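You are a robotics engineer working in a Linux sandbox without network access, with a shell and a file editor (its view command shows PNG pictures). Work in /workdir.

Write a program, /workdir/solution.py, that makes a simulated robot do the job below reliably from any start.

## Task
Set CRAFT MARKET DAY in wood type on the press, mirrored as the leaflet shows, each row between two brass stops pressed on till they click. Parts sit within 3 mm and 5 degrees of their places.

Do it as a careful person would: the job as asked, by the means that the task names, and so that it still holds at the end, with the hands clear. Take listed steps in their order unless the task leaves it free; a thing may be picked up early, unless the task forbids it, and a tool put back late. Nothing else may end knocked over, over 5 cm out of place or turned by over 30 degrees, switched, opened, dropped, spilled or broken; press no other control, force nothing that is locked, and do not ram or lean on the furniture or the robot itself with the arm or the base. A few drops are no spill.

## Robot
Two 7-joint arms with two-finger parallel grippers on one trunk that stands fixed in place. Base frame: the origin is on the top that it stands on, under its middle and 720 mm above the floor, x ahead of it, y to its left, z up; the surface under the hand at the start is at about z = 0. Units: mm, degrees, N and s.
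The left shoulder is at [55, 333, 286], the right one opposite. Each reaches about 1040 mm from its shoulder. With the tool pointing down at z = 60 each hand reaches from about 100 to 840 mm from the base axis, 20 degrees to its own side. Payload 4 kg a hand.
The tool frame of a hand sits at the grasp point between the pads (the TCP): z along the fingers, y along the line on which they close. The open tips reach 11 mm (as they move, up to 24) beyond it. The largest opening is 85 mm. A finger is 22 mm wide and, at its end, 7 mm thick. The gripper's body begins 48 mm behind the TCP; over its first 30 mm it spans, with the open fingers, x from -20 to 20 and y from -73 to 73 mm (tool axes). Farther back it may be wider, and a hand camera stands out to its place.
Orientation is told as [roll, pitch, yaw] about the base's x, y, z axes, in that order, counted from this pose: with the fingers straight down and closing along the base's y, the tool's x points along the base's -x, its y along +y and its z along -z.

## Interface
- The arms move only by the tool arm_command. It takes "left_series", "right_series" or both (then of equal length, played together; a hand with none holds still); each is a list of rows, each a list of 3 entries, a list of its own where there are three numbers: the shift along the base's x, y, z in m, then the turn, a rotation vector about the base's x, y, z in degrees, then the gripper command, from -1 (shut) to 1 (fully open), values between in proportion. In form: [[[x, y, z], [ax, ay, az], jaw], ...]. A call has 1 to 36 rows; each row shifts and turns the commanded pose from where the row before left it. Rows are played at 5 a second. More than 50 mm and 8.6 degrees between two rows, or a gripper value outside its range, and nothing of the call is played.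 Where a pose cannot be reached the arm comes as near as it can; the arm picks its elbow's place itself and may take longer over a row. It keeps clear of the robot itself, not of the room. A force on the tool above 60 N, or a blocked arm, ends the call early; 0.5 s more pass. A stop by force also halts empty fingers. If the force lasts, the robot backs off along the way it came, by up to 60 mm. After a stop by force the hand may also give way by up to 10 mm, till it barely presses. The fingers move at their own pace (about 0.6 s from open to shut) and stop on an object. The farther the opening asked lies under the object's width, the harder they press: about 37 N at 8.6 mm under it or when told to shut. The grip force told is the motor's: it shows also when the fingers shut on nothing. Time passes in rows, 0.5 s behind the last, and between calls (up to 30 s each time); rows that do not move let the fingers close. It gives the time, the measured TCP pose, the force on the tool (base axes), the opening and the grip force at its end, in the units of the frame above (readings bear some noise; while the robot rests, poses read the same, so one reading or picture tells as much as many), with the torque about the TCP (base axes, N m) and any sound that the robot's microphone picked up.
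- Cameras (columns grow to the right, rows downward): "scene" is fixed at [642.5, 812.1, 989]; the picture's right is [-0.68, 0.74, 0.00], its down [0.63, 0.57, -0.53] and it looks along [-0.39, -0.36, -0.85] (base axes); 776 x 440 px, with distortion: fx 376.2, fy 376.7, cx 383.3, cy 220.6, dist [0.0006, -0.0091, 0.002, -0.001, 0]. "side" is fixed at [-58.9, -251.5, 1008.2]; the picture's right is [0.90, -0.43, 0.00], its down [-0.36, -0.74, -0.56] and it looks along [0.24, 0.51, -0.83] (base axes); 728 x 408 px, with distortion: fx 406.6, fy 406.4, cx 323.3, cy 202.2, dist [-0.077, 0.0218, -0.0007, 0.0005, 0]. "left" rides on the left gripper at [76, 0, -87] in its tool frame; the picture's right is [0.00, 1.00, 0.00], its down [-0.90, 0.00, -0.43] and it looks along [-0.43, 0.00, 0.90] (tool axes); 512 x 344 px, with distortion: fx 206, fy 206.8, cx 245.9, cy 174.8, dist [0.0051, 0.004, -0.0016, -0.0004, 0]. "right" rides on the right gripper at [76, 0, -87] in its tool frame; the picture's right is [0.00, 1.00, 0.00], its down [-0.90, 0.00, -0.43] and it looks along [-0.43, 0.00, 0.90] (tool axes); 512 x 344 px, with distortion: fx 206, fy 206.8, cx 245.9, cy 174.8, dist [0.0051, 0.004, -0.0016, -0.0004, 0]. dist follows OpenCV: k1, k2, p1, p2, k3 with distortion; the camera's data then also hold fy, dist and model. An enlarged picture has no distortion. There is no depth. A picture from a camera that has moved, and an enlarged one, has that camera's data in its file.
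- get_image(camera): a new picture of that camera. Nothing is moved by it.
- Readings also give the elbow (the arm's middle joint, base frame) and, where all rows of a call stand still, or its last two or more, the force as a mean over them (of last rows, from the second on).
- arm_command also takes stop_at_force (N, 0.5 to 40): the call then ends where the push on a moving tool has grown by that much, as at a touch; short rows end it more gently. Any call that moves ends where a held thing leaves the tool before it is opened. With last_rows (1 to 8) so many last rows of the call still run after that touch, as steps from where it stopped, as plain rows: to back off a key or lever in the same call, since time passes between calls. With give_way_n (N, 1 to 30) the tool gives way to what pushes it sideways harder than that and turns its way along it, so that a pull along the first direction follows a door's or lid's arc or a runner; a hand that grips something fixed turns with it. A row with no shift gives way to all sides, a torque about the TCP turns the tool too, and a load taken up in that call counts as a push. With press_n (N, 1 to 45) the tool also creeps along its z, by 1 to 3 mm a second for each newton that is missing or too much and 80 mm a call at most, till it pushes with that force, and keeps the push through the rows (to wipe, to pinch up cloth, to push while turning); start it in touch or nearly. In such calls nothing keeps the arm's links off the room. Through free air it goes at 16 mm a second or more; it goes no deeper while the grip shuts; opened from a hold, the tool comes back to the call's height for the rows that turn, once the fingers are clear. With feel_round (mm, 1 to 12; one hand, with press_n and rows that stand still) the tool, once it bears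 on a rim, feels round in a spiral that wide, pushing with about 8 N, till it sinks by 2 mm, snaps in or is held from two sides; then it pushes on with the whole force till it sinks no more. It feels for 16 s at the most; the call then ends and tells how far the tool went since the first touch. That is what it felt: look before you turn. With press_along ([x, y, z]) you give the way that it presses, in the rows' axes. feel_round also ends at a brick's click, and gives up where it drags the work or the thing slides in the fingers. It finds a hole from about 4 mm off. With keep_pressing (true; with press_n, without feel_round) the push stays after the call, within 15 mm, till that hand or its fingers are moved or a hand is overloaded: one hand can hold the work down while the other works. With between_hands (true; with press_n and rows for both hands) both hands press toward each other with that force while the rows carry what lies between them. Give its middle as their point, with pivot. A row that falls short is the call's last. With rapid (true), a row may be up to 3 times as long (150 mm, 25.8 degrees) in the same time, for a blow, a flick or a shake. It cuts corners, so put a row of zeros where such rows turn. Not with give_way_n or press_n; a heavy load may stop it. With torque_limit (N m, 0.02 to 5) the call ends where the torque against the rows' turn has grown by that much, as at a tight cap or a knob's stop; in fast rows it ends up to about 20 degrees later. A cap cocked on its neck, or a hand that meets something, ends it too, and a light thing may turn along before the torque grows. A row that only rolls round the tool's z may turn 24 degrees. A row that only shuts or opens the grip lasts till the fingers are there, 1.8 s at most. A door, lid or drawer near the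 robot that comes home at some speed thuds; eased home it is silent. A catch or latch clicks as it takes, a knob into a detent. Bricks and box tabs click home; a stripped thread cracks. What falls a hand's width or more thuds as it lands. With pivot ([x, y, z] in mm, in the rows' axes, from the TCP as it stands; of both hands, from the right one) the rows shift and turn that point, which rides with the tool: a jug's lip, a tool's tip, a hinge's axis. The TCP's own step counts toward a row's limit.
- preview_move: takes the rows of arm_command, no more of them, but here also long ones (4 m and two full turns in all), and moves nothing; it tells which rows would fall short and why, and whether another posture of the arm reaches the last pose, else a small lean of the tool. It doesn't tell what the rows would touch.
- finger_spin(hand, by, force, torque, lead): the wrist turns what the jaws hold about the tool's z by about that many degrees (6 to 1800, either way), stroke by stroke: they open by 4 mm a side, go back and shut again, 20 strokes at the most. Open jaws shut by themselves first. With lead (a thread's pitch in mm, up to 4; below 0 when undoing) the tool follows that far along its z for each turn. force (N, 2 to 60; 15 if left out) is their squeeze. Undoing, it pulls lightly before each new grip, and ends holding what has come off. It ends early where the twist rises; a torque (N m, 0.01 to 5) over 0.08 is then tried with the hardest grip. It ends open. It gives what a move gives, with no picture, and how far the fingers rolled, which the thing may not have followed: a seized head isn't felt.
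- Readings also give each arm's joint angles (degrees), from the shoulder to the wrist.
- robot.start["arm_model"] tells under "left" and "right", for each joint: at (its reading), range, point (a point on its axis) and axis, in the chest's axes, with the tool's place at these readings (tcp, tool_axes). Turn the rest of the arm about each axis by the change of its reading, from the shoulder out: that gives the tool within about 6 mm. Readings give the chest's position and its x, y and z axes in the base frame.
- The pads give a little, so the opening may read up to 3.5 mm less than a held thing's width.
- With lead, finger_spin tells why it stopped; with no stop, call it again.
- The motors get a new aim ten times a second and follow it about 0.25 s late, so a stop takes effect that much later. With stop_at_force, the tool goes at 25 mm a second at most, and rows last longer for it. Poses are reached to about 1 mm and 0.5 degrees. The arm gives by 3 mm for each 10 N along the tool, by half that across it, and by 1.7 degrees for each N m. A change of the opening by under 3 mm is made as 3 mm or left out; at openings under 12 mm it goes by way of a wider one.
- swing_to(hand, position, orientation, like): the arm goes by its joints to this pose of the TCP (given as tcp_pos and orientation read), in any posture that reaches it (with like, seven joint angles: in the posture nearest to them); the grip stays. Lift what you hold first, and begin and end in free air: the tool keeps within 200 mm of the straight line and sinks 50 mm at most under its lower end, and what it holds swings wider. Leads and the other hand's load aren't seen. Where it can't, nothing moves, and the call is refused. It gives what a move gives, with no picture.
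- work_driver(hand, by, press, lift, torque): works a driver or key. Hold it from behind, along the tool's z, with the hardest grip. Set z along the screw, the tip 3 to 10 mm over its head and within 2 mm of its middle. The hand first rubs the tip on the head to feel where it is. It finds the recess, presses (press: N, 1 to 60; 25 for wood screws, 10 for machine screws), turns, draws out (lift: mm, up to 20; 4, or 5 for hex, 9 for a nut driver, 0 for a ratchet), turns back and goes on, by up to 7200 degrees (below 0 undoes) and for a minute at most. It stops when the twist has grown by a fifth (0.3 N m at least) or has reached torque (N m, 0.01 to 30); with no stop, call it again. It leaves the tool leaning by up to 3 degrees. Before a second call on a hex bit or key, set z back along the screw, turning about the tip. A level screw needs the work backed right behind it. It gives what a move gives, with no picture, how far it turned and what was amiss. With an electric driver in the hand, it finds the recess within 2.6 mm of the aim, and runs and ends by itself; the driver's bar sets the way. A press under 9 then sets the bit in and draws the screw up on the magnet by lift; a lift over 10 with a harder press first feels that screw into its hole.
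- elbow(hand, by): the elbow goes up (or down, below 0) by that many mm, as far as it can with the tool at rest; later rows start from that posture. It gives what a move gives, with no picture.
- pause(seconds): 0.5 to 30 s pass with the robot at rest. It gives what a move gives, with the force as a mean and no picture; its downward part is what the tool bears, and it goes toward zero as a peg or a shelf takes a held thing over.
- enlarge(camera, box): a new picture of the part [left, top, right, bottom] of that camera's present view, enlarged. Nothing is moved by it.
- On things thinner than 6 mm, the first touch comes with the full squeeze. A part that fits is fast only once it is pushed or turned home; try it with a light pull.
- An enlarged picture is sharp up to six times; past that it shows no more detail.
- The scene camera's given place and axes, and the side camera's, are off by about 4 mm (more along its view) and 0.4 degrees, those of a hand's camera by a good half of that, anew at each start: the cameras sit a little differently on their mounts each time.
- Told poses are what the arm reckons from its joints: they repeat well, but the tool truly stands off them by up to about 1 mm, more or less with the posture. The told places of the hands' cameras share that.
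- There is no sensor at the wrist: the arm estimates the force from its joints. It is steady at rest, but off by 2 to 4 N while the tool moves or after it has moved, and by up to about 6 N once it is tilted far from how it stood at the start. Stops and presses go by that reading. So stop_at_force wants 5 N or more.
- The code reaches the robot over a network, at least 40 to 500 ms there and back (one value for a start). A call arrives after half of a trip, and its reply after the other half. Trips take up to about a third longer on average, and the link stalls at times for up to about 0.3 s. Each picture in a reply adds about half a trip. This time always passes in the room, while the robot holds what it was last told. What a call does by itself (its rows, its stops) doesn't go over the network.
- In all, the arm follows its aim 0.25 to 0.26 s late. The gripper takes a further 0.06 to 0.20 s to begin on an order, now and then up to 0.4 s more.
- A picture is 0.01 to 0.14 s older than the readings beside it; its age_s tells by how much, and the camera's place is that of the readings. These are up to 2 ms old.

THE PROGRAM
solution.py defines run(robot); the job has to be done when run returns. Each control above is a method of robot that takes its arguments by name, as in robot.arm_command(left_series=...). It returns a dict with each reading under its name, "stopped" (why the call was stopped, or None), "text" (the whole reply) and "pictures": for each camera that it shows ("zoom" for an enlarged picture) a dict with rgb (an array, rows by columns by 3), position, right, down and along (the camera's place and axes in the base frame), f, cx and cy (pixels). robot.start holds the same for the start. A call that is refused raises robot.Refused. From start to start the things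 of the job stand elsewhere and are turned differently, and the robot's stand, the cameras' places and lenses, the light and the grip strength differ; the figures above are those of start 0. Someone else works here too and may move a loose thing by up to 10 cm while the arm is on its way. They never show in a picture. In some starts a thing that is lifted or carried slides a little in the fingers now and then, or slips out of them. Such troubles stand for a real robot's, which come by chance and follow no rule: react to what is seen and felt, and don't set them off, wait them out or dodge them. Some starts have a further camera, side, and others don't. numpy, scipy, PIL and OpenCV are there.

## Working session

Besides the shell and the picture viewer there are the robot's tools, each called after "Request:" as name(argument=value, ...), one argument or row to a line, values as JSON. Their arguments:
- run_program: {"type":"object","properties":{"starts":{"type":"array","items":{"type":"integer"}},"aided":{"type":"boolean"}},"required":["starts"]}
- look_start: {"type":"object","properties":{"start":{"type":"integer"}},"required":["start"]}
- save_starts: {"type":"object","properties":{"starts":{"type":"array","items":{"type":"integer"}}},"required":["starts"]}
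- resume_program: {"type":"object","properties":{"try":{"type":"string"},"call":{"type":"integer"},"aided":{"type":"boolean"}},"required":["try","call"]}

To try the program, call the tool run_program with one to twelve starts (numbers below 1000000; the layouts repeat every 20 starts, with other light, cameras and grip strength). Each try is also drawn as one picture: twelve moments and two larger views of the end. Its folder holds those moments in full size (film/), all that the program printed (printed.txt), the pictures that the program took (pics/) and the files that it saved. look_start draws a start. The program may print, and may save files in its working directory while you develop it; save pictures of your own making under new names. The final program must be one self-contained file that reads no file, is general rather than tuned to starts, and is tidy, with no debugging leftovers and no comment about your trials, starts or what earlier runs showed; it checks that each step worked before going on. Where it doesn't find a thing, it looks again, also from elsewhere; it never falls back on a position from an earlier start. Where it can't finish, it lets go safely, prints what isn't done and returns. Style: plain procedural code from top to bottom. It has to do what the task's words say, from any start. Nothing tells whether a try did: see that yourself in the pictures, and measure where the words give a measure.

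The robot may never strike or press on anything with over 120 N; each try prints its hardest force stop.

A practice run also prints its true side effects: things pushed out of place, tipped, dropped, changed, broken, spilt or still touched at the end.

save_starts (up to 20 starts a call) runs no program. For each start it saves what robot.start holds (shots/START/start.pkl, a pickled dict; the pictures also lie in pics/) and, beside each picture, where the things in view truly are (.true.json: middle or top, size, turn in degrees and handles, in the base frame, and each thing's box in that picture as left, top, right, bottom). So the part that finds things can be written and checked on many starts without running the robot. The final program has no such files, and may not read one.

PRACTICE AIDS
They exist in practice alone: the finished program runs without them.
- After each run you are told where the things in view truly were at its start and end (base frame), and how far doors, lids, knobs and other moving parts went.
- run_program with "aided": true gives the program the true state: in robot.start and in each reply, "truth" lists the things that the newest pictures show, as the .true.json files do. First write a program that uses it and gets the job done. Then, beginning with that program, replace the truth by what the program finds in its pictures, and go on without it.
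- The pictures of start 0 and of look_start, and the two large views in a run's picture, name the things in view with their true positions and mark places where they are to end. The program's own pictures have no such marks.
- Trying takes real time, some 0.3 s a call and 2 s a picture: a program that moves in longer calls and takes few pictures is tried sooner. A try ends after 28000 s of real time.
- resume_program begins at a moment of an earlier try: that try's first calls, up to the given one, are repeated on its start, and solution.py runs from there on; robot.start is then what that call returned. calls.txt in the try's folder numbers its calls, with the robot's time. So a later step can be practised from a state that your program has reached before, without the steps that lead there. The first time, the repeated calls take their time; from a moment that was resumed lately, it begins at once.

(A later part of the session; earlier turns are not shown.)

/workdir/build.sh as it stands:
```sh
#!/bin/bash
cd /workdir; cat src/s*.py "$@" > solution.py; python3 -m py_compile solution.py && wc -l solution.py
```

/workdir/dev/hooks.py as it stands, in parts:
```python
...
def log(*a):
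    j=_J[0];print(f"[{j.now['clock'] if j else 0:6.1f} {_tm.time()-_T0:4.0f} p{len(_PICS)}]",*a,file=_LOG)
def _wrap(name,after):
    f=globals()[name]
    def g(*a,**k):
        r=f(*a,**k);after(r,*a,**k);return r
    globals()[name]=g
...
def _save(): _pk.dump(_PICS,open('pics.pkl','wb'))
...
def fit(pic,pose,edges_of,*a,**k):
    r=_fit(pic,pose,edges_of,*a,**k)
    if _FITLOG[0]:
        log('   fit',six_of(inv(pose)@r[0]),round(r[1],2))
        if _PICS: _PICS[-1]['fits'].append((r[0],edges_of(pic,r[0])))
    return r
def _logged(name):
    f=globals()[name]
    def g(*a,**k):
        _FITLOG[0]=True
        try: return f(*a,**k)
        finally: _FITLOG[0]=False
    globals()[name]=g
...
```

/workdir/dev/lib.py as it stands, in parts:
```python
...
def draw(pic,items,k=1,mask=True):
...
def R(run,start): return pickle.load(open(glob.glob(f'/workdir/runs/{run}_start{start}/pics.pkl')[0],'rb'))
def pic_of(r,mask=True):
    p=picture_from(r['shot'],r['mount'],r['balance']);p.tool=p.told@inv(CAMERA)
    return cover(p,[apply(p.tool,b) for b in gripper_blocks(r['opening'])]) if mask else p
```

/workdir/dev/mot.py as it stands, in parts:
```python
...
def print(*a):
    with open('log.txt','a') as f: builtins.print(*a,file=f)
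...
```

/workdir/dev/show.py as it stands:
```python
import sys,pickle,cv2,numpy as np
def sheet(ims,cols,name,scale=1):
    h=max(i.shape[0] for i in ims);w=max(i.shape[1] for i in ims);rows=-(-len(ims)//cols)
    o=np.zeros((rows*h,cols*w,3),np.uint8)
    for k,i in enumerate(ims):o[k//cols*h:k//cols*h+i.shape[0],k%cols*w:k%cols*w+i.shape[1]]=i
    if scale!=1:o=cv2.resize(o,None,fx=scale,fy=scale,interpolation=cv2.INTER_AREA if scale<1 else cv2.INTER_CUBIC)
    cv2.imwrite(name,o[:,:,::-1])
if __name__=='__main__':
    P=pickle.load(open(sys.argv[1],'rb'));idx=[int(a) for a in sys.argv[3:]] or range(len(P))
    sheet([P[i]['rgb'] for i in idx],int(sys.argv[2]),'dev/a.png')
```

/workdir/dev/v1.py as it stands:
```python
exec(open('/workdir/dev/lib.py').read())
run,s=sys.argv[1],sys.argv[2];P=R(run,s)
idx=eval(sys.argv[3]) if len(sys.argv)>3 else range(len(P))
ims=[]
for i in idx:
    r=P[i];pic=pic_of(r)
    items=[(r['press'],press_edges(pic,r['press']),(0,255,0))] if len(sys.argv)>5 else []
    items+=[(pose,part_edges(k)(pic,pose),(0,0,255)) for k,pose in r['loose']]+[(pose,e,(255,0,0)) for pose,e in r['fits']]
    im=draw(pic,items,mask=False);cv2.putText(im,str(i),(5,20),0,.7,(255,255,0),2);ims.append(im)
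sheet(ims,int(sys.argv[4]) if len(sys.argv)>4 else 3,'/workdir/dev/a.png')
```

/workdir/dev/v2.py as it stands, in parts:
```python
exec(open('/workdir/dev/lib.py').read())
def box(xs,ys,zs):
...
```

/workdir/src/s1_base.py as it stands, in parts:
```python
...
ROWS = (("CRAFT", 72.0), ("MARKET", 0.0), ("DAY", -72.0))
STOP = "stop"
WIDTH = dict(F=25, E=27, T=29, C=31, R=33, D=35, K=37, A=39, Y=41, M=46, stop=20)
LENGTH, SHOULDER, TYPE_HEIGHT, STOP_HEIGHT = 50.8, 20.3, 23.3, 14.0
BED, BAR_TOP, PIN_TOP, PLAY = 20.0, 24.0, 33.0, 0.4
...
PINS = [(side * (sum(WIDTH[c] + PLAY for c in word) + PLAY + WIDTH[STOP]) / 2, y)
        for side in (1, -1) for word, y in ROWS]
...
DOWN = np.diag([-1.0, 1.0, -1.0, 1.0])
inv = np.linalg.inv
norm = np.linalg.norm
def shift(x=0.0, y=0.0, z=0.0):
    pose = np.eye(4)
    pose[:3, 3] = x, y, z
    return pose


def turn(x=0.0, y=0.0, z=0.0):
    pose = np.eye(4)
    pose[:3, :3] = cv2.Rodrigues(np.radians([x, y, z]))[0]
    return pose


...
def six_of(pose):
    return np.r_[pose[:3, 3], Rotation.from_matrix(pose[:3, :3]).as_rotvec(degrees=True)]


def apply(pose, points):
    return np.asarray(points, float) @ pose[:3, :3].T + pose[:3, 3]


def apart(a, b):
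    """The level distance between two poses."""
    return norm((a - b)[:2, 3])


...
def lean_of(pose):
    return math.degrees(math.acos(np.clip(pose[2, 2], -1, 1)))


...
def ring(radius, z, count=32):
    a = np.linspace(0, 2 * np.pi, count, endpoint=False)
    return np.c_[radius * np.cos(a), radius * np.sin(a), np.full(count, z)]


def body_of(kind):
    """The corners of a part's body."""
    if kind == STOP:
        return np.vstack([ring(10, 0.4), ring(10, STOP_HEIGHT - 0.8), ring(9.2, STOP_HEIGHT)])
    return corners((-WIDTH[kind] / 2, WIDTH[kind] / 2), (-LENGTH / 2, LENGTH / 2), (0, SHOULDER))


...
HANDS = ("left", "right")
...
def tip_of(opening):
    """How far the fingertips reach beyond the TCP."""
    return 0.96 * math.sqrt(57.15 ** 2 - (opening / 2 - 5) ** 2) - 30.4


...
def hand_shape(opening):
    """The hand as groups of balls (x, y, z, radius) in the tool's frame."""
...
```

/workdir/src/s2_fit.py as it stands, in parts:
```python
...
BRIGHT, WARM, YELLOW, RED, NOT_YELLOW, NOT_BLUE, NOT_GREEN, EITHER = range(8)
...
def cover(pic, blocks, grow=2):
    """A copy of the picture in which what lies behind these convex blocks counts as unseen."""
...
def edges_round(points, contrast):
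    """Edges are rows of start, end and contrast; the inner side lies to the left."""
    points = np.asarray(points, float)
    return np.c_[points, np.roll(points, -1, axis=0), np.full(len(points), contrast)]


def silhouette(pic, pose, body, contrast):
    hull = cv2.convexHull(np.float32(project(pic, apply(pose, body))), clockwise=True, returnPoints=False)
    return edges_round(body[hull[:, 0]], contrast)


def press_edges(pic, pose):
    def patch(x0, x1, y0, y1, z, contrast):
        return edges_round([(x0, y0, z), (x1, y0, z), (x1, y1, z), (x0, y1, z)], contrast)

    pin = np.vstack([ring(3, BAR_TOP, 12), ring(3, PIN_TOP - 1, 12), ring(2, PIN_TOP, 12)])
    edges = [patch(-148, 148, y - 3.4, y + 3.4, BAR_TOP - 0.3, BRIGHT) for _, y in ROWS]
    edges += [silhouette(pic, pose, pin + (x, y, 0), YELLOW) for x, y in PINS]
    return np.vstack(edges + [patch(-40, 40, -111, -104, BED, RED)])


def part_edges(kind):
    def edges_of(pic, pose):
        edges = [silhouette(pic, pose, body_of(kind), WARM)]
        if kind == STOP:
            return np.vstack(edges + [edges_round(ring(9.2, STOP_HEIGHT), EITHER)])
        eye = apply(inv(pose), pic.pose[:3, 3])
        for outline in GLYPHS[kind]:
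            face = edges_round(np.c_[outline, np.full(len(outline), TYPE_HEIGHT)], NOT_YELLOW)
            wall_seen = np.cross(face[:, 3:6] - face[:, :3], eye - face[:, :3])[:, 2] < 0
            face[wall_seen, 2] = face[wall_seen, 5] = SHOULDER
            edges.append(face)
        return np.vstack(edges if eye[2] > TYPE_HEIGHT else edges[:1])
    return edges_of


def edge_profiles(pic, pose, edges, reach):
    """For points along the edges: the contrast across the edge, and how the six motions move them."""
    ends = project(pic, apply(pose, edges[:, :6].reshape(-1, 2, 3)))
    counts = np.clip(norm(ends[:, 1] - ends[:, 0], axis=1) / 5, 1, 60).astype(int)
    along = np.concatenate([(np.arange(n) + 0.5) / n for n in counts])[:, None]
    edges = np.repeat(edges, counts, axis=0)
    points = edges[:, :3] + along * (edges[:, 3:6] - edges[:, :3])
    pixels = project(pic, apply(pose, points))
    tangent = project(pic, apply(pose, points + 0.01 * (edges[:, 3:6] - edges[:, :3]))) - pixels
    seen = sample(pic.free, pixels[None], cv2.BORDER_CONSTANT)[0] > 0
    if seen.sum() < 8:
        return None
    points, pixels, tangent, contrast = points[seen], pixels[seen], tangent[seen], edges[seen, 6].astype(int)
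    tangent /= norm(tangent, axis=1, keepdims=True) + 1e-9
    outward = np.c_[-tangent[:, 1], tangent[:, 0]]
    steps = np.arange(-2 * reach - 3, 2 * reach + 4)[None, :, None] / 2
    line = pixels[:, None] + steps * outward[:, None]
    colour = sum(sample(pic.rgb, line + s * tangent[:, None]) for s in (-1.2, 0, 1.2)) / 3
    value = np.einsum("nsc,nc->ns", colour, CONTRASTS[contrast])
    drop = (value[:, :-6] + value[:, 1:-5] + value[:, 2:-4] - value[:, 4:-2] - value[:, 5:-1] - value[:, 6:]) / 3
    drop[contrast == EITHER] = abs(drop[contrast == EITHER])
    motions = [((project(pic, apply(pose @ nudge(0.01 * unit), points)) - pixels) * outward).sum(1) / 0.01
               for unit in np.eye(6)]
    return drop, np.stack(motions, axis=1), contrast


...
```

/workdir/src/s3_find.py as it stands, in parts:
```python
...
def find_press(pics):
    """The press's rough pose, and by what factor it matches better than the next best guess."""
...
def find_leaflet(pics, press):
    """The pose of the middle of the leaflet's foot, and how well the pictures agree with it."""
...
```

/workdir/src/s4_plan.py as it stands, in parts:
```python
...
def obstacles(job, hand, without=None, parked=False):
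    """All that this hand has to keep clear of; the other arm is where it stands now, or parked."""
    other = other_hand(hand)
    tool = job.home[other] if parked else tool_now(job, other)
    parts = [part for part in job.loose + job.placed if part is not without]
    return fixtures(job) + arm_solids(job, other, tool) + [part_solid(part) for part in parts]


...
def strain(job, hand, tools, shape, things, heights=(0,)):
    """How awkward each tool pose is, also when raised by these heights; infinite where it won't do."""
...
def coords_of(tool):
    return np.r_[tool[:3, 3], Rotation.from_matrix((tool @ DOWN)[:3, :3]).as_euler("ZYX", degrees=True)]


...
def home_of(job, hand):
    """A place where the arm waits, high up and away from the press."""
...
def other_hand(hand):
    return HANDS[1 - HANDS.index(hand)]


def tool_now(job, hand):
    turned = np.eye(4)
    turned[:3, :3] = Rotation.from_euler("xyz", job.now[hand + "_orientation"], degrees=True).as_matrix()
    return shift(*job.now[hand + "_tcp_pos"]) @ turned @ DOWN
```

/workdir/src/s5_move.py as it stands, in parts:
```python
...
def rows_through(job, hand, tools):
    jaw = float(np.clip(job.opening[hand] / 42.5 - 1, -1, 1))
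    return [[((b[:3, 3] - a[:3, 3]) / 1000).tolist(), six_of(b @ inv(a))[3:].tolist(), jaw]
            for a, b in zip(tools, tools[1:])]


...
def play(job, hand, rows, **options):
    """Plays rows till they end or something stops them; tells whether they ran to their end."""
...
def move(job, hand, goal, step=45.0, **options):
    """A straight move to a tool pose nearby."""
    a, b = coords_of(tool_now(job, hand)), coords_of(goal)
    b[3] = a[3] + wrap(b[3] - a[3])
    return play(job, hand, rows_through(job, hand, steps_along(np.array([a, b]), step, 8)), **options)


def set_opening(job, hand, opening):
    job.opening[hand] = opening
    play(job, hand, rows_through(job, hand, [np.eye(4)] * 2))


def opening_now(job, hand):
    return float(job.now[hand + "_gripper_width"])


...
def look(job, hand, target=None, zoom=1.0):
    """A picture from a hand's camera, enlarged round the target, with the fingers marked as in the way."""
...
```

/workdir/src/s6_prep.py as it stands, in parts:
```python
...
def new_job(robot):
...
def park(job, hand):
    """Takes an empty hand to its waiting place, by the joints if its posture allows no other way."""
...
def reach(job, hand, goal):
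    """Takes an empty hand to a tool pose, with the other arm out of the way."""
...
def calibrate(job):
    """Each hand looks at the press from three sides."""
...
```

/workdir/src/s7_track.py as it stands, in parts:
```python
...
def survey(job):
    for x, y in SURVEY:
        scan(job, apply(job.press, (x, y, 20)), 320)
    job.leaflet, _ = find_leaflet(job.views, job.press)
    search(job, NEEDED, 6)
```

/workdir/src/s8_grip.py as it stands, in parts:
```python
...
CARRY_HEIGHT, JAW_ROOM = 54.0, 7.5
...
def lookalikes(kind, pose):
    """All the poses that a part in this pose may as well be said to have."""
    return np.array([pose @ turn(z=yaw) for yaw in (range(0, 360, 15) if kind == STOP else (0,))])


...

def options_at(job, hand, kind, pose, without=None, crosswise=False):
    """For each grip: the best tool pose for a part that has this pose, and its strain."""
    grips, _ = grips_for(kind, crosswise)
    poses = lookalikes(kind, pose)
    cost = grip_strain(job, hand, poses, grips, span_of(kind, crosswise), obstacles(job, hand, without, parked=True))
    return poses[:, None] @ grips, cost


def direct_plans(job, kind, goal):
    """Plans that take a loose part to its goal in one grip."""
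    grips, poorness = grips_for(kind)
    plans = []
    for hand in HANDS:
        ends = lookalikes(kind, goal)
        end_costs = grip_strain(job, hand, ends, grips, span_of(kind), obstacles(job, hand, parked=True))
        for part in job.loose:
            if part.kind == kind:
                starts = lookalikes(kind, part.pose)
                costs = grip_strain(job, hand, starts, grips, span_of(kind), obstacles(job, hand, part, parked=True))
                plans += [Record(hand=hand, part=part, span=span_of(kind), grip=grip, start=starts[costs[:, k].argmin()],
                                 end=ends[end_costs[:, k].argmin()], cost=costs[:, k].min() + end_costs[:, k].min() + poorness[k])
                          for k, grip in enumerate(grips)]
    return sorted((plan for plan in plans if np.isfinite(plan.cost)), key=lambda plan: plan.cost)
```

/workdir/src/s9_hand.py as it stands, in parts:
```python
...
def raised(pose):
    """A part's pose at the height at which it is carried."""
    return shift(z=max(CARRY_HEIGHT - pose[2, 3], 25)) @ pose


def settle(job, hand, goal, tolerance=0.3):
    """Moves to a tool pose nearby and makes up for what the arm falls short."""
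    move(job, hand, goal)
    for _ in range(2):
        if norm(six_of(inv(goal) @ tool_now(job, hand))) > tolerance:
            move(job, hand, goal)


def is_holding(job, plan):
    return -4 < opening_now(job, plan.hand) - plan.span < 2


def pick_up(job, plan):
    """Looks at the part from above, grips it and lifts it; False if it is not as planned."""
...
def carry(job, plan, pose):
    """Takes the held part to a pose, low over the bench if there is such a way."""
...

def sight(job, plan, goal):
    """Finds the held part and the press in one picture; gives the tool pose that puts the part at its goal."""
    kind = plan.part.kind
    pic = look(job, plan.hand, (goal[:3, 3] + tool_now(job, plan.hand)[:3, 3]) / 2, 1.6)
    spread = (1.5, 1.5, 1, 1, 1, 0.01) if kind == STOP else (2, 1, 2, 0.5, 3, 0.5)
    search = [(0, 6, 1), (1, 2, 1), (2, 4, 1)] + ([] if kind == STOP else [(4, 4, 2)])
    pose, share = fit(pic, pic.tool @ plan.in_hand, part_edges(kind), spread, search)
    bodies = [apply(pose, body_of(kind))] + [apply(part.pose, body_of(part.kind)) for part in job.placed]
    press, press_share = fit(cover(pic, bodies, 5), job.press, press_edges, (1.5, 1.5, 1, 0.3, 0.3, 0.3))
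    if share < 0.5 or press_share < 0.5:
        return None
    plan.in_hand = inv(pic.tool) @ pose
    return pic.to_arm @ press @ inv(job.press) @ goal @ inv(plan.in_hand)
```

View /workdir/dev/a.png

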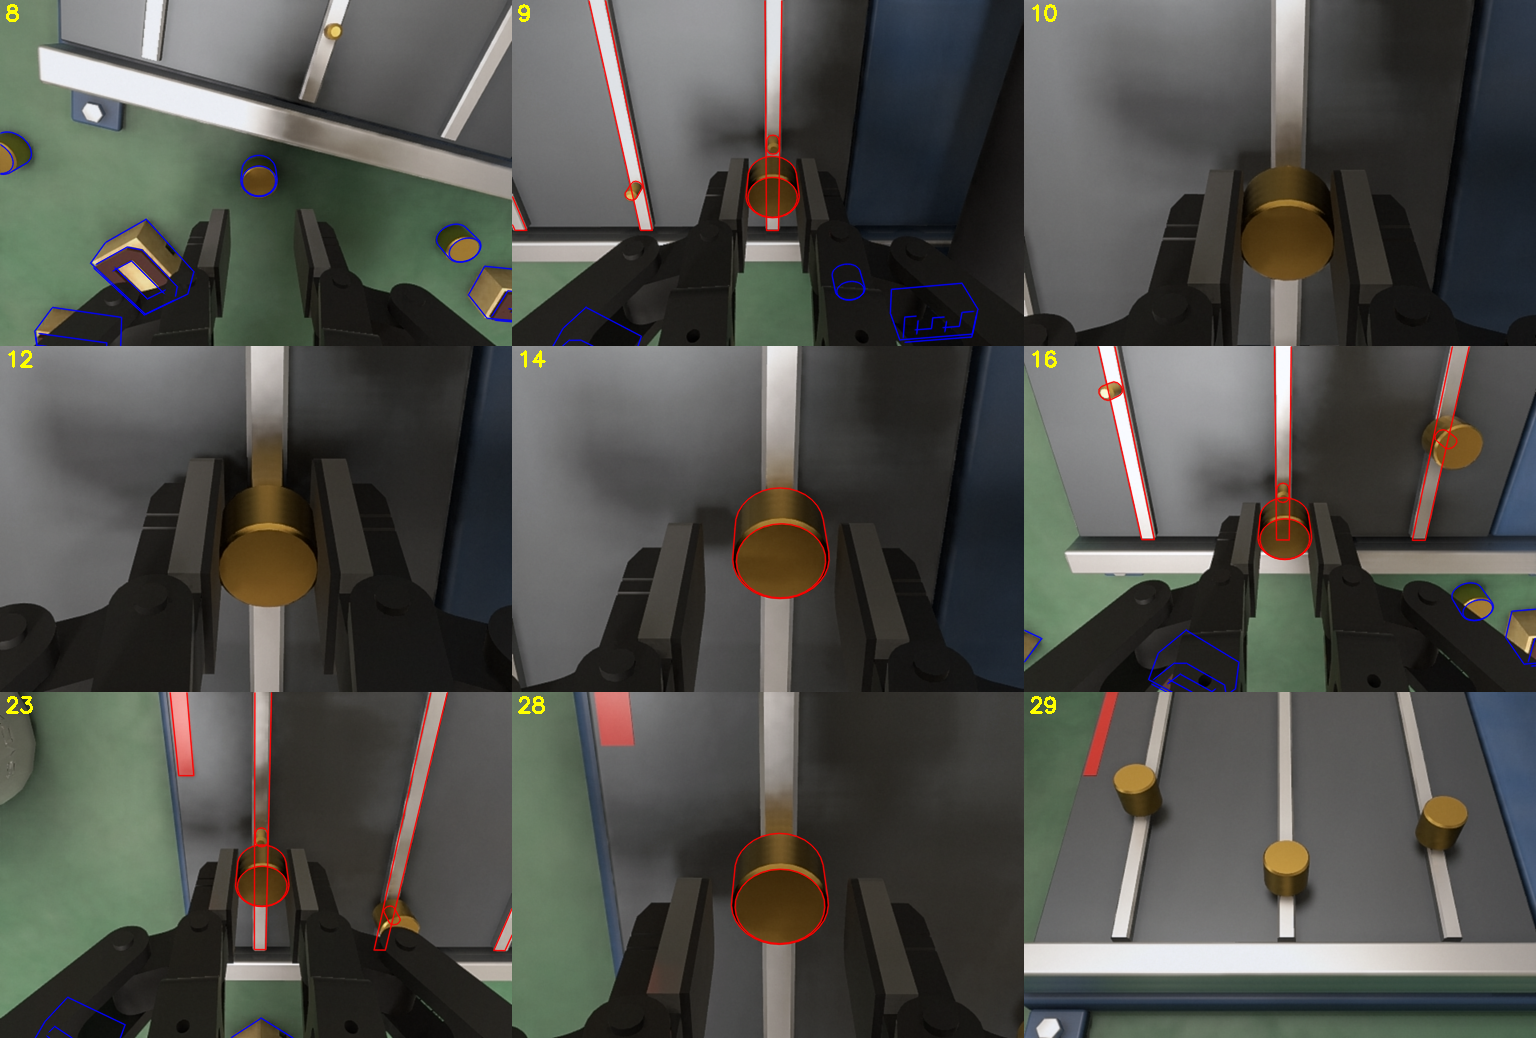

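```bash
cd /workdir && python3 - <<'E'
p='src/s2_fit.py';s=open(p).read()
a=s.index('def press_edges');b=s.index('def part_edges')
s=s[:a]+s[b:]
a=s.index('def edge_profiles')
s=s[:a]+'''def press_edges(parts=()):
    """The edges of the bars, the pins and the red mark, or of the parts (kind, pose on the press) that hide them."""
    def edges_of(pic, pose):
        pin = np.vstack([ring(3, BAR_TOP, 12), ring(3, PIN_TOP - 1, 12), ring(2, PIN_TOP, 12)])
        edges = [edges_round([(-40, -111, BED), (40, -111, BED), (40, -104, BED), (-40, -104, BED)], RED)]
        edges += [silhouette(pic, pose, pin + (x, y, 0), YELLOW) for x, y in PINS
                  if all(apart(place, shift(x, y)) > 8 for _, place in parts)]
        for _, y in ROWS:
            taken = sorted(place[0, 3] + side * (WIDTH[kind] / 2 + 6) for kind, place in parts for side in (-1, 1)
                           if abs(place[1, 3] - y) < 20)
            for x0, x1 in [(-148, taken[0]), (taken[-1], 148)] if taken else [(-148, 148)]:
                bar = np.c_[(x0, x1, x1, x0), y + 3.4 * np.array((-1, -1, 1, 1)), np.full(4, BAR_TOP - 0.3)]
                edges.append(edges_round(bar, BRIGHT)[::2])
        for kind, place in parts:
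            own = part_edges(kind)(pic, pose @ place)
            own = own if kind == STOP else own[own[:, 6] != WARM]
            edges.append(np.c_[apply(place, own[:, :3]), apply(place, own[:, 3:6]), own[:, 6]])
        return np.vstack(edges)
    return edges_of


'''+s[a:]
open(p,'w').write(s)
p='src/s6_prep.py';s=open(p).read()
s=s.replace('press_edges,','press_edges(),')
open(p,'w').write(s)
p='src/s8_grip.py';s=open(p).read()
a=s.index('def options_at');b=s.index('def direct_plans')
s=s[:a]+s[b:]
open(p,'w').write(s)
p='src/s9_hand.py';s=open(p).read()
a=s.index('def sight')
s=s[:a]+'''def find_press_again(job, pic, part):
    """The press as this picture shows it round a part, which counts for more than what the arm reckons."""
    edges = press_edges([(other.kind, inv(job.press) @ other.pose) for other in job.placed if other is not part])
    press, share = fit(cover(pic, [apply(part.pose, body_of(part.kind))], 5), job.press, edges, (1.5, 1.5, 1, 0.3, 0.3, 0.3))
    return press if share > 0.4 else None


def sight(job, plan):
    """Finds the held part and the press in one picture; gives the tool pose that puts the part at its goal."""
    kind = plan.part.kind
    pic = look(job, plan.hand, (plan.end[:3, 3] + tool_now(job, plan.hand)[:3, 3]) / 2, 1.4)
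    spread = (1.5, 1.5, 1, 1, 1, 0.01) if kind == STOP else (2, 1, 2, 0.5, 3, 0.5)
    search = [(0, 6, 1), (1, 2, 1), (2, 4, 1)] + ([] if kind == STOP else [(4, 4, 2)])
    pose, share = fit(pic, pic.tool @ plan.in_hand, part_edges(kind), spread, search)
    press = find_press_again(job, pic, Record(kind=kind, pose=pose))
    if share < 0.5 or press is None:
        return None
    plan.in_hand = inv(pic.tool) @ pose
    return pic.to_arm @ press @ inv(job.press) @ plan.end @ inv(plan.in_hand)


def push(job, hand, force, seconds, **options):
    rows = rows_through(job, hand, [np.eye(4)] * round(5 * seconds + 1))
    return play(job, hand, rows, press_n=force, press_along=[0, 0, -1], **options)


def height_over(job, hand, tool):
    return tool_now(job, hand)[2, 3] - tool[2, 3]


def let_go(job, plan, rise):
    set_opening(job, plan.hand, plan.span + JAW_ROOM)
    move(job, plan.hand, shift(z=rise) @ tool_now(job, plan.hand))


def seat_letter(job, plan, tool):
    """Lowers the letter onto the bar beside its place and slides it up to its neighbour."""
    hand, right = plan.hand, job.press[:3, 0]
    beside = shift(*(-2.5 * right)) @ tool
    move(job, hand, shift(z=height_over(job, hand, tool)) @ beside)
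    settle(job, hand, shift(z=7) @ beside)
    move(job, hand, shift(z=-2.5) @ beside, 1.5, stop_at_force=5)
    if height_over(job, hand, tool) > 2 or not is_holding(job, plan):
        return False
    move(job, hand, shift(z=height_over(job, hand, tool) + 0.3) @ shift(*(0.6 * right)) @ tool, 1, stop_at_force=8)
    return True


def seat_stop(job, plan, tool):
    """Lowers the stop beside the end of its row, brings it over its pin and slips it on."""
    hand = plan.hand
    outward = job.press[:3, 0] * np.sign((inv(job.press) @ plan.end)[0, 3])
    move(job, hand, shift(z=height_over(job, hand, tool)) @ shift(*(2.5 * outward)) @ tool)
    move(job, hand, shift(z=12) @ shift(*(2.5 * outward)) @ tool, 4, stop_at_force=8)
    settle(job, hand, shift(z=12) @ tool)
    push(job, hand, 8, 1.6)
    if height_over(job, hand, tool) > 5 and is_holding(job, plan):
        push(job, hand, 10, 1, feel_round=3)
    return height_over(job, hand, tool) < 5 and is_holding(job, plan)


def press_home(job, part, first_hand):
    """Presses on a stop with shut fingers; tells whether it clicked."""
    poses = lookalikes(STOP, part.pose @ shift(z=STOP_HEIGHT + 2))
    tips = np.array([shift(aside) @ turn(y=tilt) @ DOWN @ shift(11 * np.sign(tilt), 0, -tip_of(0))
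                     for tilt in (0, -20, 10, 20, 30, 40, 50) for aside in (0, -3, 3, -5, 5)])
    tools = (poses[:, None] @ tips).reshape(-1, 4, 4)
    for hand in (first_hand, other_hand(first_hand)):
        cost = strain(job, hand, tools, hand_shape(0), obstacles(job, hand, part, parked=True), (-2, 10))
        cost += [(lean_of(tool @ DOWN) / 30) ** 2 + norm(six_of(inv(tool_now(job, hand)) @ tool)) / 60 for tool in tools]
        for index in np.argsort(cost)[:6]:
            set_opening(job, hand, 0)
            if np.isfinite(cost[index]) and reach(job, hand, shift(z=5) @ tools[index]):
                for force in (25, 35, 45):
                    push(job, hand, force, 2)
                    if "click" in job.now["text"]:
                        break
                clicked = "click" in job.now["text"]
                move(job, hand, shift(z=22) @ tools[index])
                return clicked
    return False


def inspect(job, hand, part):
    """Measures where a set part lies on the press; False if it can't be made out."""
    pic = look(job, hand, part.pose[:3, 3], 1.4)
    press = find_press_again(job, pic, part)
    if press is None:
        return False
    others = [apply(press @ inv(job.press) @ other.pose, body_of(other.kind)) for other in job.placed if other is not part]
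    spread = (2, 2, 2, 1, 1, 0.01 if part.kind == STOP else 1)
    pose, share = fit(pic, press @ inv(job.press) @ part.pose, part_edges(part.kind), spread, [(0, 4, 1), (1, 2, 1), (2, 4, 1)])
    part.pose = job.press @ inv(press) @ pose
    return share > 0.45


'''
open(p,'w').write(s)
E
sed -i 's/press_edges(pic,r/press_edges()(pic,r/' dev/v1.py
cat > dev/x5.py <<'E'
def say(job,hand,tag,ref):
    n=job.now;d=(tool_now(job,hand)-ref)[:3,3]
    log(tag,d,n[hand+'_ft_force'],n[hand+'_gripper_width'],(n['stopped'] or '')[:60],'|',[l for l in n['text'].split('\n') if not l.startswith(('left','right','clock','chest','stopped'))])
_REF=[np.eye(4)]
_wrap('push',lambda r,job,hand,f,*a,**k:say(job,hand,f'   push {f} {k}',_REF[0]))
_wrap('move',lambda r,job,hand,*a,**k:k and say(job,hand,f'   move {k}',_REF[0]))
_logged('inspect')
def goals(job):
    out=[(STOP,job.press@shift(x,y,BAR_TOP)) for x,y in PINS[:3]]
    for (word,y),(x,_) in zip(ROWS,PINS):
        x-=10+PLAY
        for c in word: out.append((c,job.press@shift(x-WIDTH[c]/2,y,BED)));x-=WIDTH[c]+PLAY
    return out+[(STOP,job.press@shift(x,y,BAR_TOP)) for x,y in PINS[3:]]
def run(robot):
    try:
        job=new_job(robot)
        job.press,r=find_press(job.views);job.leaflet,q=find_leaflet(job.views,job.press)
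        for hand in HANDS: job.home[hand]=home_of(job,hand)
        calibrate(job)
        survey(job)
        for kind,goal in goals(job):
            plans=direct_plans(job,kind,goal)
            if not plans: print('no plan',kind);break
            plan=plans[0];hand=plan.hand
            log('plan',kind,hand,round(plan.cost,2),coords_of(plan.grip))
            ok=pick_up(job,plan)
            if not ok: print('pick failed',kind);break
            log(' picked',ok,opening_now(job,hand),six_of(plan.in_hand@plan.grip))
            if not carry(job,plan,raised(plan.end)): print('carry failed',kind);break
            tool=sight(job,plan)
            if tool is None: print('sight failed',kind);break
            log(' correction',six_of(inv(plan.end@plan.grip)@tool));_REF[0]=tool
            ok=(seat_stop if kind==STOP else seat_letter)(job,plan,tool)
            if not ok: print('seat failed',kind);break
            let_go(job,plan,34)
            part=Record(kind=kind,pose=goal);job.placed.append(part)
            ok=inspect(job,hand,part);log(' inspect',ok,six_of(inv(goal)@part.pose))
            if kind==STOP:
                log(' click',press_home(job,part,hand));set_opening(job,hand,30)
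                ok=inspect(job,hand,part);log(' inspect',ok,six_of(inv(goal)@part.pose));part.pose=goal
        for hand in HANDS: park(job,hand)
    except Exception: print(_tb.format_exc())
    _save()
E
./build.sh dev/hooks.py dev/x5.py
```

```text
1312 solution.py
```

Request:
run_program(
  starts=[0,22,6],
)

```text
start 0: the program ran to its end; ended at 222 s after 148 calls; force stops 0; side effects: wk type c1 is still touched; picture: runs/016_start0/film.png
truly, at the start (base frame, mm): wooden letter c middle [113.0, 768.0, 12.0], turned -91.0 degrees; wooden letter r middle [326.0, -112.0, 12.0], turned 138.0 degrees; wooden letter a middle [372.0, 698.0, 12.0], turned -90.0 degrees; wooden letter f middle [232.0, -120.0, 12.0], turned -146.0 degrees; wooden letter t middle [231.0, 716.0, 12.0], turned -67.0 degrees; wooden letter m middle [186.0, -16.0, 12.0], turned -87.0 degrees; wooden letter a middle [293.0, 801.0, 12.0], turned -82.0 degrees; wooden letter r middle [303.0, -41.0, 12.0], turned -77.0 degrees; wooden letter k middle [215.0, 644.0, 12.0], turned 3.0 degrees; wooden letter e middle [477.0, 111.0, 12.0], turned -82.0 degrees; wooden letter t middle [297.0, 674.0, 12.0], turned 170.0 degrees; wooden letter d middle [225.0, 72.0, 12.0], turned -134.0 degrees; wooden letter a middle [77.0, 94.0, 12.0], turned -131.0 degrees; wooden letter y middle [124.0, 633.0, 12.0], turned 23.0 degrees; brass stop middle [141.0, 131.0, 7.0], turned -114.0 degrees; brass stop middle [281.0, 151.0, 7.0], turned -92.0 degrees
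truly, at the end (base frame, mm): wooden letter c middle [208.0, 732.0, 296.0], turned -110.0 degrees; wooden letter r middle [326.0, -112.0, 12.0], turned 138.0 degrees; wooden letter a middle [372.0, 698.0, 12.0], turned -90.0 degrees; wooden letter f middle [232.0, -120.0, 12.0], turned -146.0 degrees; wooden letter t middle [231.0, 716.0, 12.0], turned -67.0 degrees; wooden letter m middle [186.0, -16.0, 12.0], turned -87.0 degrees; wooden letter a middle [293.0, 801.0, 12.0], turned -82.0 degrees; wooden letter r middle [303.0, -41.0, 12.0], turned -77.0 degrees; wooden letter k middle [215.0, 644.0, 12.0], turned 3.0 degrees; wooden letter e middle [477.0, 111.0, 12.0], turned -82.0 degrees; wooden letter t middle [297.0, 674.0, 12.0], turned 170.0 degrees; wooden letter d middle [225.0, 72.0, 12.0], turned -134.0 degrees; wooden letter a middle [77.0, 94.0, 12.0], turned -131.0 degrees; wooden letter y middle [124.0, 633.0, 12.0], turned 23.0 degrees; brass stop middle [141.0, 131.0, 7.0], turned -114.0 degrees; brass stop middle [290.0, 233.0, 32.0], turned -122.0 degrees
sight failed C

start 22: the program ran to its end; ended at 261 s after 149 calls; force stops 0; side effects: wk type c1 is still touched; picture: runs/016_start22/film.png
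truly, at the start (base frame, mm): wooden letter c middle [91.0, 731.0, 12.0], turned 137.0 degrees; wooden letter r middle [373.0, -133.0, 12.0], turned -91.0 degrees; wooden letter a middle [360.0, 608.0, 12.0], turned -83.0 degrees; wooden letter f middle [235.0, -93.0, 12.0], turned -119.0 degrees; wooden letter t middle [92.0, 614.0, 12.0], turned -70.0 degrees; wooden letter m middle [119.0, 52.0, 12.0], turned -90.0 degrees; wooden letter a middle [319.0, 799.0, 12.0], turned -103.0 degrees; wooden letter r middle [258.0, 1.0, 12.0], turned -25.0 degrees; wooden letter k middle [296.0, 715.0, 12.0], turned -125.0 degrees; wooden letter e middle [369.0, -9.0, 12.0], turned -58.0 degrees; wooden letter t middle [268.0, 635.0, 12.0], turned -90.0 degrees; wooden letter d middle [408.0, 117.0, 12.0], turned -70.0 degrees; wooden letter a middle [194.0, 76.0, 12.0], turned -107.0 degrees; wooden letter y middle [193.0, 624.0, 12.0], turned -57.0 degrees; brass stop middle [136.0, 146.0, 7.0], turned -147.0 degrees; brass stop middle [260.0, 117.0, 7.0], turned -83.0 degrees
truly, at the end (base frame, mm): wooden letter c middle [207.0, 734.0, 295.0], turned -110.0 degrees; wooden letter r middle [373.0, -133.0, 12.0], turned -91.0 degrees; wooden letter a middle [360.0, 608.0, 12.0], turned -83.0 degrees; wooden letter f middle [235.0, -93.0, 12.0], turned -119.0 degrees; wooden letter t middle [92.0, 614.0, 12.0], turned -70.0 degrees; wooden letter m middle [119.0, 52.0, 12.0], turned -90.0 degrees; wooden letter a middle [319.0, 799.0, 12.0], turned -103.0 degrees; wooden letter r middle [258.0, 1.0, 12.0], turned -25.0 degrees; wooden letter k middle [296.0, 715.0, 12.0], turned -125.0 degrees; wooden letter e middle [369.0, -9.0, 12.0], turned -58.0 degrees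; wooden letter t middle [268.0, 635.0, 12.0], turned -90.0 degrees; wooden letter d middle [408.0, 117.0, 12.0], turned -70.0 degrees; wooden letter a middle [194.0, 76.0, 12.0], turned -107.0 degrees; wooden letter y middle [193.0, 624.0, 12.0], turned -57.0 degrees; brass stop middle [218.0, 281.0, 32.0], turned -175.0 degrees; brass stop middle [290.0, 233.0, 32.0], turned -146.0 degrees
sight failed C

start 6: the program ran to its end; ended at 161 s after 96 calls; force stops 0; side effects: none; picture: runs/016_start6/film.png
truly, at the start (base frame, mm): wooden letter c middle [184.0, 101.0, 12.0], turned -78.0 degrees; wooden letter r middle [332.0, -833.0, 12.0], turned -90.0 degrees; wooden letter a middle [361.0, -16.0, 12.0], turned -67.0 degrees; wooden letter f middle [200.0, -856.0, 12.0], turned -106.0 degrees; wooden letter t middle [241.0, 5.0, 12.0], turned -109.0 degrees; wooden letter m middle [124.0, -716.0, 12.0], turned -63.0 degrees; wooden letter a middle [292.0, 135.0, 12.0], turned -87.0 degrees; wooden letter r middle [242.0, -736.0, 12.0], turned -117.0 degrees; wooden letter k middle [213.0, -52.0, 12.0], turned -89.0 degrees; wooden letter e middle [319.0, -655.0, 12.0], turned -103.0 degrees; wooden letter t middle [325.0, -130.0, 12.0], turned -80.0 degrees; wooden letter d middle [391.0, -603.0, 12.0], turned -95.0 degrees; wooden letter a middle [110.0, -617.0, 12.0], turned -97.0 degrees; wooden letter y middle [101.0, -192.0, 12.0], turned -60.0 degrees; brass stop middle [120.0, -565.0, 7.0], turned -105.0 degrees; brass stop middle [224.0, -582.0, 7.0], turned -78.0 degrees
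truly, at the end (base frame, mm): wooden letter c middle [184.0, 101.0, 12.0], turned -78.0 degrees; wooden letter r middle [332.0, -833.0, 12.0], turned -90.0 degrees; wooden letter a middle [361.0, -16.0, 12.0], turned -67.0 degrees; wooden letter f middle [200.0, -856.0, 12.0], turned -106.0 degrees; wooden letter t middle [241.0, 5.0, 12.0], turned -109.0 degrees; wooden letter m middle [124.0, -716.0, 12.0], turned -63.0 degrees; wooden letter a middle [292.0, 135.0, 12.0], turned -87.0 degrees; wooden letter r middle [242.0, -736.0, 12.0], turned -117.0 degrees; wooden letter k middle [213.0, -52.0, 12.0], turned -89.0 degrees; wooden letter e middle [319.0, -655.0, 12.0], turned -103.0 degrees; wooden letter t middle [325.0, -130.0, 12.0], turned -80.0 degrees; wooden letter d middle [391.0, -603.0, 12.0], turned -95.0 degrees; wooden letter a middle [110.0, -617.0, 12.0], turned -97.0 degrees; wooden letter y middle [101.0, -192.0, 12.0], turned -60.0 degrees; brass stop middle [120.0, -565.0, 7.0], turned -105.0 degrees; brass stop middle [362.0, -440.0, 32.0], turned 147.0 degrees
pick failed stop
```

```bash
cd /workdir && for s in 0 6; do sed -n '/plan/,$p' runs/016_start$s/log.txt | grep -v "elbow\| play" | cut -c1-220; done;  sed -n '/plan C/,$p' runs/016_start22/log.txt | cut -c1-220
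```

```text
[  80.0   48 p11] plan stop left 0.24 [ 0.    0.   27.25  0.    0.    0.  ]
[  87.6   51 p11]  travel left [ 260.  582.   81. -105.    0.    0.] True [-43.2, 24.5, 11.4, 128.0, -10.3, 28.3, -12.1]
[  90.7   53 p12]    move {'stop_at_force': 8} [261.9 582.6  27.8] [0.1, 1.2, 1.0] 27.7  | []
[  92.9   54 p12]  picked True 19.8 [-0.47  0.01  0.01  0.02 -0.01 -0.3 ]
[  96.0   57 p12]  travel left [361. 261.  81. -90.   0.   0.] True [27.2, 24.0, 19.3, 130.6, -17.4, 27.6, -83.6]
[  96.0   58 p13]    fit [-0.02  0.08 -0.6   0.02  0.14  0.  ] 0.84
[  96.0   58 p13]    fit [ 0.56  0.59  0.05 -0.16 -0.12 -0.05] 0.8
[  96.0   58 p13]  correction [-0.    1.07 -0.73  0.14 -0.16  0.35]
[  99.4   60 p13]    move {'stop_at_force': 8} [ 0.11 -2.93 11.92] [-2.3, -1.2, -0.6] 19.8  | []
[ 104.0   64 p13]    push 8 {} [-0.49  0.17  2.92] [-0.9, 0.0, 1.8] 19.8  | []
[ 105.9   66 p14]    fit [ 0.23  0.51  0.3  -0.17 -0.09  0.01] 0.88
[ 105.9   66 p14]    fit [ 0.98 -0.18  0.03 -0.04  0.07 -0.  ] 0.84
[ 105.9   66 p14]  inspect True [ 0.98 -0.18  0.03 -0.04  0.07 -0.  ]
[ 108.3   67 p14]  travel left [361. 260.  69. -90.   0.  -0.] True [27.5, 26.0, 19.0, 130.8, -18.7, 25.9, -83.0]
[ 111.0   69 p14]    push 25 {} [-0.99 -0.13 12.02] [-4.5, -0.1, 24.9] 0.0  | []
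[ 113.6   71 p14]    push 35 {} [-1.39  0.07 11.12] [-6.5, 0.3, 35.9] 0.0  | ['heard: snap']
[ 116.2   73 p14]    push 45 {} [-1.39  0.07 11.02] [-7.9, 0.5, 44.0] 0.0  | []
[ 117.0   73 p14]  click False
[ 118.2   75 p15]    fit [0.71 0.5  0.15 0.31 0.1  0.08] 0.82
[ 118.2   75 p15]    fit [-0.71  0.39 -0.8   0.01  0.04 -0.  ] 0.9
[ 118.2   75 p15]  inspect True [ 0.27  0.21 -0.77 -0.02  0.11 -0.  ]
[ 118.2   76 p15] plan stop right 0.27 [ 0.    0.   27.25  0.    0.    0.  ]
[ 125.6   79 p15]  travel left [ 207.  734.  310. -110.    0.    0.] True [-40.6, 19.0, 41.1, 87.0, -12.5, 78.4, 12.6]
[ 130.9   81 p15]  travel right [280. 153.  81. -60.   0.  -0.] True [62.7, 43.4, -4.1, 86.6, 3.5, 49.8, 51.9]
[ 134.0   83 p16]    move {'stop_at_force': 8} [ -81.79 -108.53  -26.08] [2.3, 1.1, -0.2] 28.1  | []
[ 137.0   86 p16]  picked True 19.8 [-1.19 -0.14 -0.38 -0.3  -0.18 -0.01]
[ 138.6   87 p16]  travel right [289. 234.  81. -90.   0.   0.] True [69.7, 52.3, 4.2, 66.7, -3.8, 60.9, 24.3]
[ 138.6   88 p17]    fit [ 0.32  0.6  -0.2  -0.06  0.25  0.  ] 0.91
[ 138.6   88 p17]    fit [ 1.65  0.46  0.13  0.05  0.01 -0.05] 0.8
[ 138.6   88 p17]  correction [0.52 0.11 0.21 0.1  0.16 0.13]
[ 141.3   90 p17]    move {'stop_at_force': 8} [ 0.33 -2.44 10.86] [2.9, 0.8, 0.6] 19.8  | []
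[ 145.9   93 p17]    push 8 {} [ 0.43 -0.34  7.26] [2.3, -2.9, 7.2] 19.8  | []
[ 148.4   96 p17]    push 10 {'feel_round': 3} [ 0.23 -0.74  1.36] [1.1, 1.0, 2.2] 19.8 stopped in row 5 (right hand): it sank and bears again, or i | ['the right tool went since the first touch: [-0.1, -0.2, -5.9]']
[ 150.7   97 p18]    fit [ 1.6   0.56  0.37  0.09 -0.   -0.13] 0.76
[ 150.7   97 p18]    fit [ 0.42  0.17  0.31 -0.1   0.24  0.  ] 0.84
[ 150.7   97 p18]  inspect True [ 0.42  0.17  0.31 -0.1   0.24  0.  ]
[ 153.3   99 p18]  travel right [289. 233.  70. -90.   0.  -0.] True [69.3, 53.2, 3.4, 67.1, -3.2, 59.9, 24.1]
[ 155.9  101 p18]    push 25 {} [ 0.63 -0.14 12.56] [-2.9, -6.2, 24.5] 0.0  | ['heard: snap']
[ 158.6  103 p18]    push 35 {} [ 0.63 -0.14 12.56] [-4.7, -10.7, 35.5] 0.0  | []
[ 161.2  105 p18]    push 45 {} [ 0.63 -0.04 12.46] [-6.2, -14.7, 45.0] 0.0  | []
[ 162.0  106 p18]  click False
[ 163.6  107 p19]    fit [ 1.53  0.63  0.65  0.13  0.02 -0.09] 0.83
[ 163.6  107 p19]    fit [-0.15  0.19 -0.53  0.02  0.16  0.  ] 0.75
[ 163.6  107 p19]  inspect True [ 0.27  0.37 -0.22 -0.08  0.4  -0.  ]
[ 163.6  108 p19] plan stop right 0.3 [ 0.    0.   27.25  0.    0.    0.  ]
[ 168.8  111 p19]  travel right [415. 139.  81. -75.   0.   0.] True [51.1, 50.5, -2.8, 72.2, 2.3, 57.7, 50.6]
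[ 171.8  113 p20]    move {'stop_at_force': 8} [125.73 -96.24 -24.14] [1.9, 2.8, 1.8] 27.0  | []
[ 173.8  114 p20]  picked True 20.1 [ 0.05  0.17  0.13  0.36  0.2  -0.16]
[ 176.1  117 p20]  travel right [217. 283.  81. -90.   0.   0.] True [76.4, 55.9, 2.1, 59.0, -2.0, 65.4, 15.4]
[ 176.1  117 p21]    fit [ 0.42  0.61 -0.19  0.06  0.28  0.  ] 0.81
[ 176.1  117 p21]    fit [ 2.71  0.79 -0.6   0.33 -0.05 -0.15] 0.73
[ 176.1  117 p21]  correction [-1.88  0.46  1.43 -0.81 -0.58  0.31]
[ 178.7  119 p21]    move {'stop_at_force': 8} [-0.53 -3.32 11.28] [1.7, 1.0, 1.4] 20.1  | []
[ 182.5  123 p21]    push 8 {} [-0.23  0.58  3.08] [1.2, -0.2, 7.5] 20.1  | []
[ 184.8  125 p22]    fit [ 2.76  0.62 -1.65  0.37  0.02 -0.14] 0.73
[ 184.8  125 p22]    fit [ 0.6   0.34  2.14 -0.05  0.2  -0.  ] 0.84
[ 184.8  125 p22]  inspect True [ 0.6   0.34  2.14 -0.05  0.2  -0.  ]
[ 187.2  126 p22]  travel right [218. 282.  71. -90.   0.  -0.] True [76.1, 56.0, 1.6, 60.3, -1.5, 63.4, 15.3]
[ 189.8  128 p22]    push 25 {} [-0.23  2.28 14.68] [-1.3, -6.9, 24.4] 0.0  | []
[ 192.4  131 p22]    push 35 {} [-0.23  1.98 13.78] [-3.7, -13.0, 34.5] 0.0  | ['heard: snap']
[ 195.1  133 p22]    push 45 {} [-0.23  1.88 13.78] [-4.0, -16.2, 44.2] 0.0  | []
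[ 195.9  134 p22]  click False
[ 197.5  135 p23]    fit [ 1.63  1.08 -0.45  0.2   0.02 -0.17] 0.72
[ 197.5  135 p23]    fit [-0.03 -0.62 -0.97  0.02  0.19 -0.  ] 0.88
[ 197.5  135 p23]  inspect True [ 0.57 -0.28  1.18 -0.02  0.4  -0.  ]
[ 197.5  135 p23] plan C left 0.01 [ 0.    0.   24.85  0.    0.    0.  ]
[ 205.1  139 p23]  travel right [ 432. -545.  310.  150.    0.    0.] True [2.9, 20.6, 47.5, 87.4, -15.3, 78.7, 15.3]
[ 207.8  140 p23]  travel left [112. 770.  79. -91.   0.   0.] True [-59.6, 38.5, 35.7, 106.3, -31.0, 45.2, 22.9]
[ 210.9  142 p24]    move {'stop_at_force': 8} [-104.53  488.08  -24.72] [-1.5, 0.1, 0.5] 58.9  | []
[ 213.4  144 p24]  picked True 50.9 [-0.18 -0.    0.48 -0.01  0.   -0.21]
[ 217.5  147 p24]  travel left [361. 287.  79. -90.   0.   0.] True [38.7, 27.4, 41.1, 131.9, -35.4, 31.8, -59.5]
[ 217.5  147 p25]    fit [ 0.53  0.24 -0.69 -0.05  0.11 -0.01] 0.42
[ 217.5  147 p25]    fit [-0.37  0.49  0.36 -0.11 -0.07 -0.03] 0.89
[ 221.8  150 p25]  travel left [ 207.  734.  310. -110.    0.    0.] True [-32.2, 22.2, 55.4, 87.0, -18.4, 80.6, 18.6]
[  97.6   55 p13] plan stop right 0.32 [ 0.    0.   27.25  0.    0.    0.  ]
[ 104.9   58 p13]  travel right [ 224. -582.   81.   45.   -0.   -0.] True [-51.1, 22.9, 7.6, 131.6, -5.9, 25.8, -71.7]
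[ 108.3   60 p14]    move {'stop_at_force': 8} [ 225.8 -582.4   25.8] [-1.1, -0.6, 0.0] 27.9  | []
[ 110.7   62 p14]  picked True 19.6 [ 0.71 -0.04  0.18 -0.09  0.21  0.29]
[ 119.7   69 p14]  travel right [ 361. -440.   81.  -90.    0.    0.] True [-36.2, 26.4, -20.8, 127.5, 19.6, 28.8, 89.8]
[ 119.7   70 p15]    fit [ 0.    0.03  0.43  0.03 -0.66  0.  ] 0.83
[ 119.7   70 p15]    fit [ 0.62  0.4   0.52  0.05 -0.02 -0.04] 0.78
[ 119.7   70 p15]  correction [-0.98  0.29 -0.01  0.1   0.57 -0.17]
[ 122.7   72 p15]    move {'stop_at_force': 8} [-0.6  -2.1  12.14] [0.2, 0.6, -1.3] 19.6  | []
[ 127.7   77 p15]    push 8 {} [ 0.7  -0.4   0.64] [-3.3, 0.5, 8.4] 19.6  | []
[ 130.2   78 p16]    fit [ 0.95  0.29  0.34  0.39  0.13 -0.06] 0.84
[ 130.2   78 p16]    fit [ 0.37  0.56 -0.38 -0.03 -0.19 -0.  ] 0.78
[ 130.2   78 p16]  inspect True [ 0.37  0.56 -0.38 -0.03 -0.19 -0.  ]
[ 133.2   80 p16]  travel right [ 362. -443.   69.  -90.   -0.   -0.] True [-35.8, 28.4, -20.2, 127.4, 21.2, 27.4, 89.1]
[ 135.9   82 p16]    push 25 {} [ 1.   -1.4  12.04] [-5.2, 2.4, 23.5] 0.0  | ['heard: snap']
[ 138.7   84 p16]    push 35 {} [ 1.   -1.4  12.04] [-7.1, 3.0, 33.8] 0.0  | []
[ 141.4   86 p16]    push 45 {} [ 1.   -1.4  11.94] [-8.8, 3.5, 44.3] 0.0  | []
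[ 142.3   87 p16]  click False
[ 143.7   88 p17]    fit [ 0.56  0.27  0.56  0.02 -0.05 -0.03] 0.86
[ 143.7   88 p17]    fit [-0.12 -0.35  0.14  0.02 -0.29  0.  ] 0.81
[ 143.7   88 p17]  inspect True [ 0.24  0.22 -0.24 -0.   -0.48  0.  ]
[ 143.7   89 p17] plan stop right 0.36 [ 2.53  0.   28.8   0.   10.    0.  ]
[ 152.5   93 p17]  travel right [ 199. -127.   83.    0.   10.   -0.] True [32.2, 23.1, -17.9, 134.5, -1.1, 30.1, 131.4]
[ 160.5   97 p18]  travel right [ 207. -734.  310.  110.    0.    0.] True [-33.2, 21.7, 53.9, 87.1, -17.8, 80.0, 18.3]
[ 230.5  145 p23] plan C left 0.01 [ 0.    0.   24.85  0.    0.    0.  ]
[ 238.6  149 p23]  travel right [ 432. -545.  310.  150.    0.    0.] True [5.1, 21.2, 50.9, 87.4, -16.7, 79.3, 17.0]
[ 242.8  150 p23]  travel left [ 92. 731.  79. 137.  -0.   0.] True [-82.2, 31.4, 4.6, 113.3, -3.9, 35.5, 132.8]
[ 246.5  153 p24]    move {'stop_at_force': 8} [-125.8   450.06  -25.65] [0.3, 0.1, 0.4] 58.8  | []
[ 249.6  155 p24]  picked True 50.8 [-0.21 -0.09  0.86 -0.2  -0.01 -0.32]
[ 254.6  159 p24]   elbow {'hand': 'left', 'by': 53.492916338503164} [218.0, 185.2, 647.8] [221.0, 249.9, 666.0] [228. 306. 671.] 1.9 None [-0.1  0.4  0.1]
[ 256.5  159 p24]  travel left [362. 286.  79. -90.   0.   0.] True [28.5, 24.9, 26.6, 131.6, -24.3, 28.0, -72.0]
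[ 256.5  160 p25]    fit [ 0.36  0.04  0.15  0.02 -0.1   0.05] 0.46
[ 256.5  160 p25]    fit [ 0.68 -0.36  0.4  -0.09 -0.09  0.15] 0.84
[ 260.9  163 p25]  travel left [ 207.  734.  310. -110.    0.    0.] True [-38.4, 20.0, 45.3, 86.8, -14.5, 79.1, 14.7]
```

```bash
cd /workdir && cat > dev/v1.py <<'E'
exec(open('/workdir/dev/lib.py').read())
# usage: v1.py run "[(start,i),...]" cols [scale] [mask]
run=sys.argv[1];ims=[];cache={};k=float(sys.argv[4]) if len(sys.argv)>4 else 1
for s,i in eval(sys.argv[2]):
    P=cache.setdefault(s,None) or R(run,s);cache[s]=P
    r=P[i];pic=pic_of(r)
    items=[(pose,part_edges(kk)(pic,pose),(0,0,255)) for kk,pose in r['loose']]+[(pose,e,(255,0,0)) for pose,e in r['fits']]
    im=draw(pic,items,k=k,mask=len(sys.argv)>5);cv2.putText(im,f'{s}/{i}',(5,20),0,.6,(255,255,0),2);ims.append(im)
sheet(ims,int(sys.argv[3]) if len(sys.argv)>3 else 3,'/workdir/dev/a.png')
E
python3 dev/v1.py 016 "[(0,24),(22,24),(6,17),(0,20)]" 2 1.5 m
```

```text
(no output)
```

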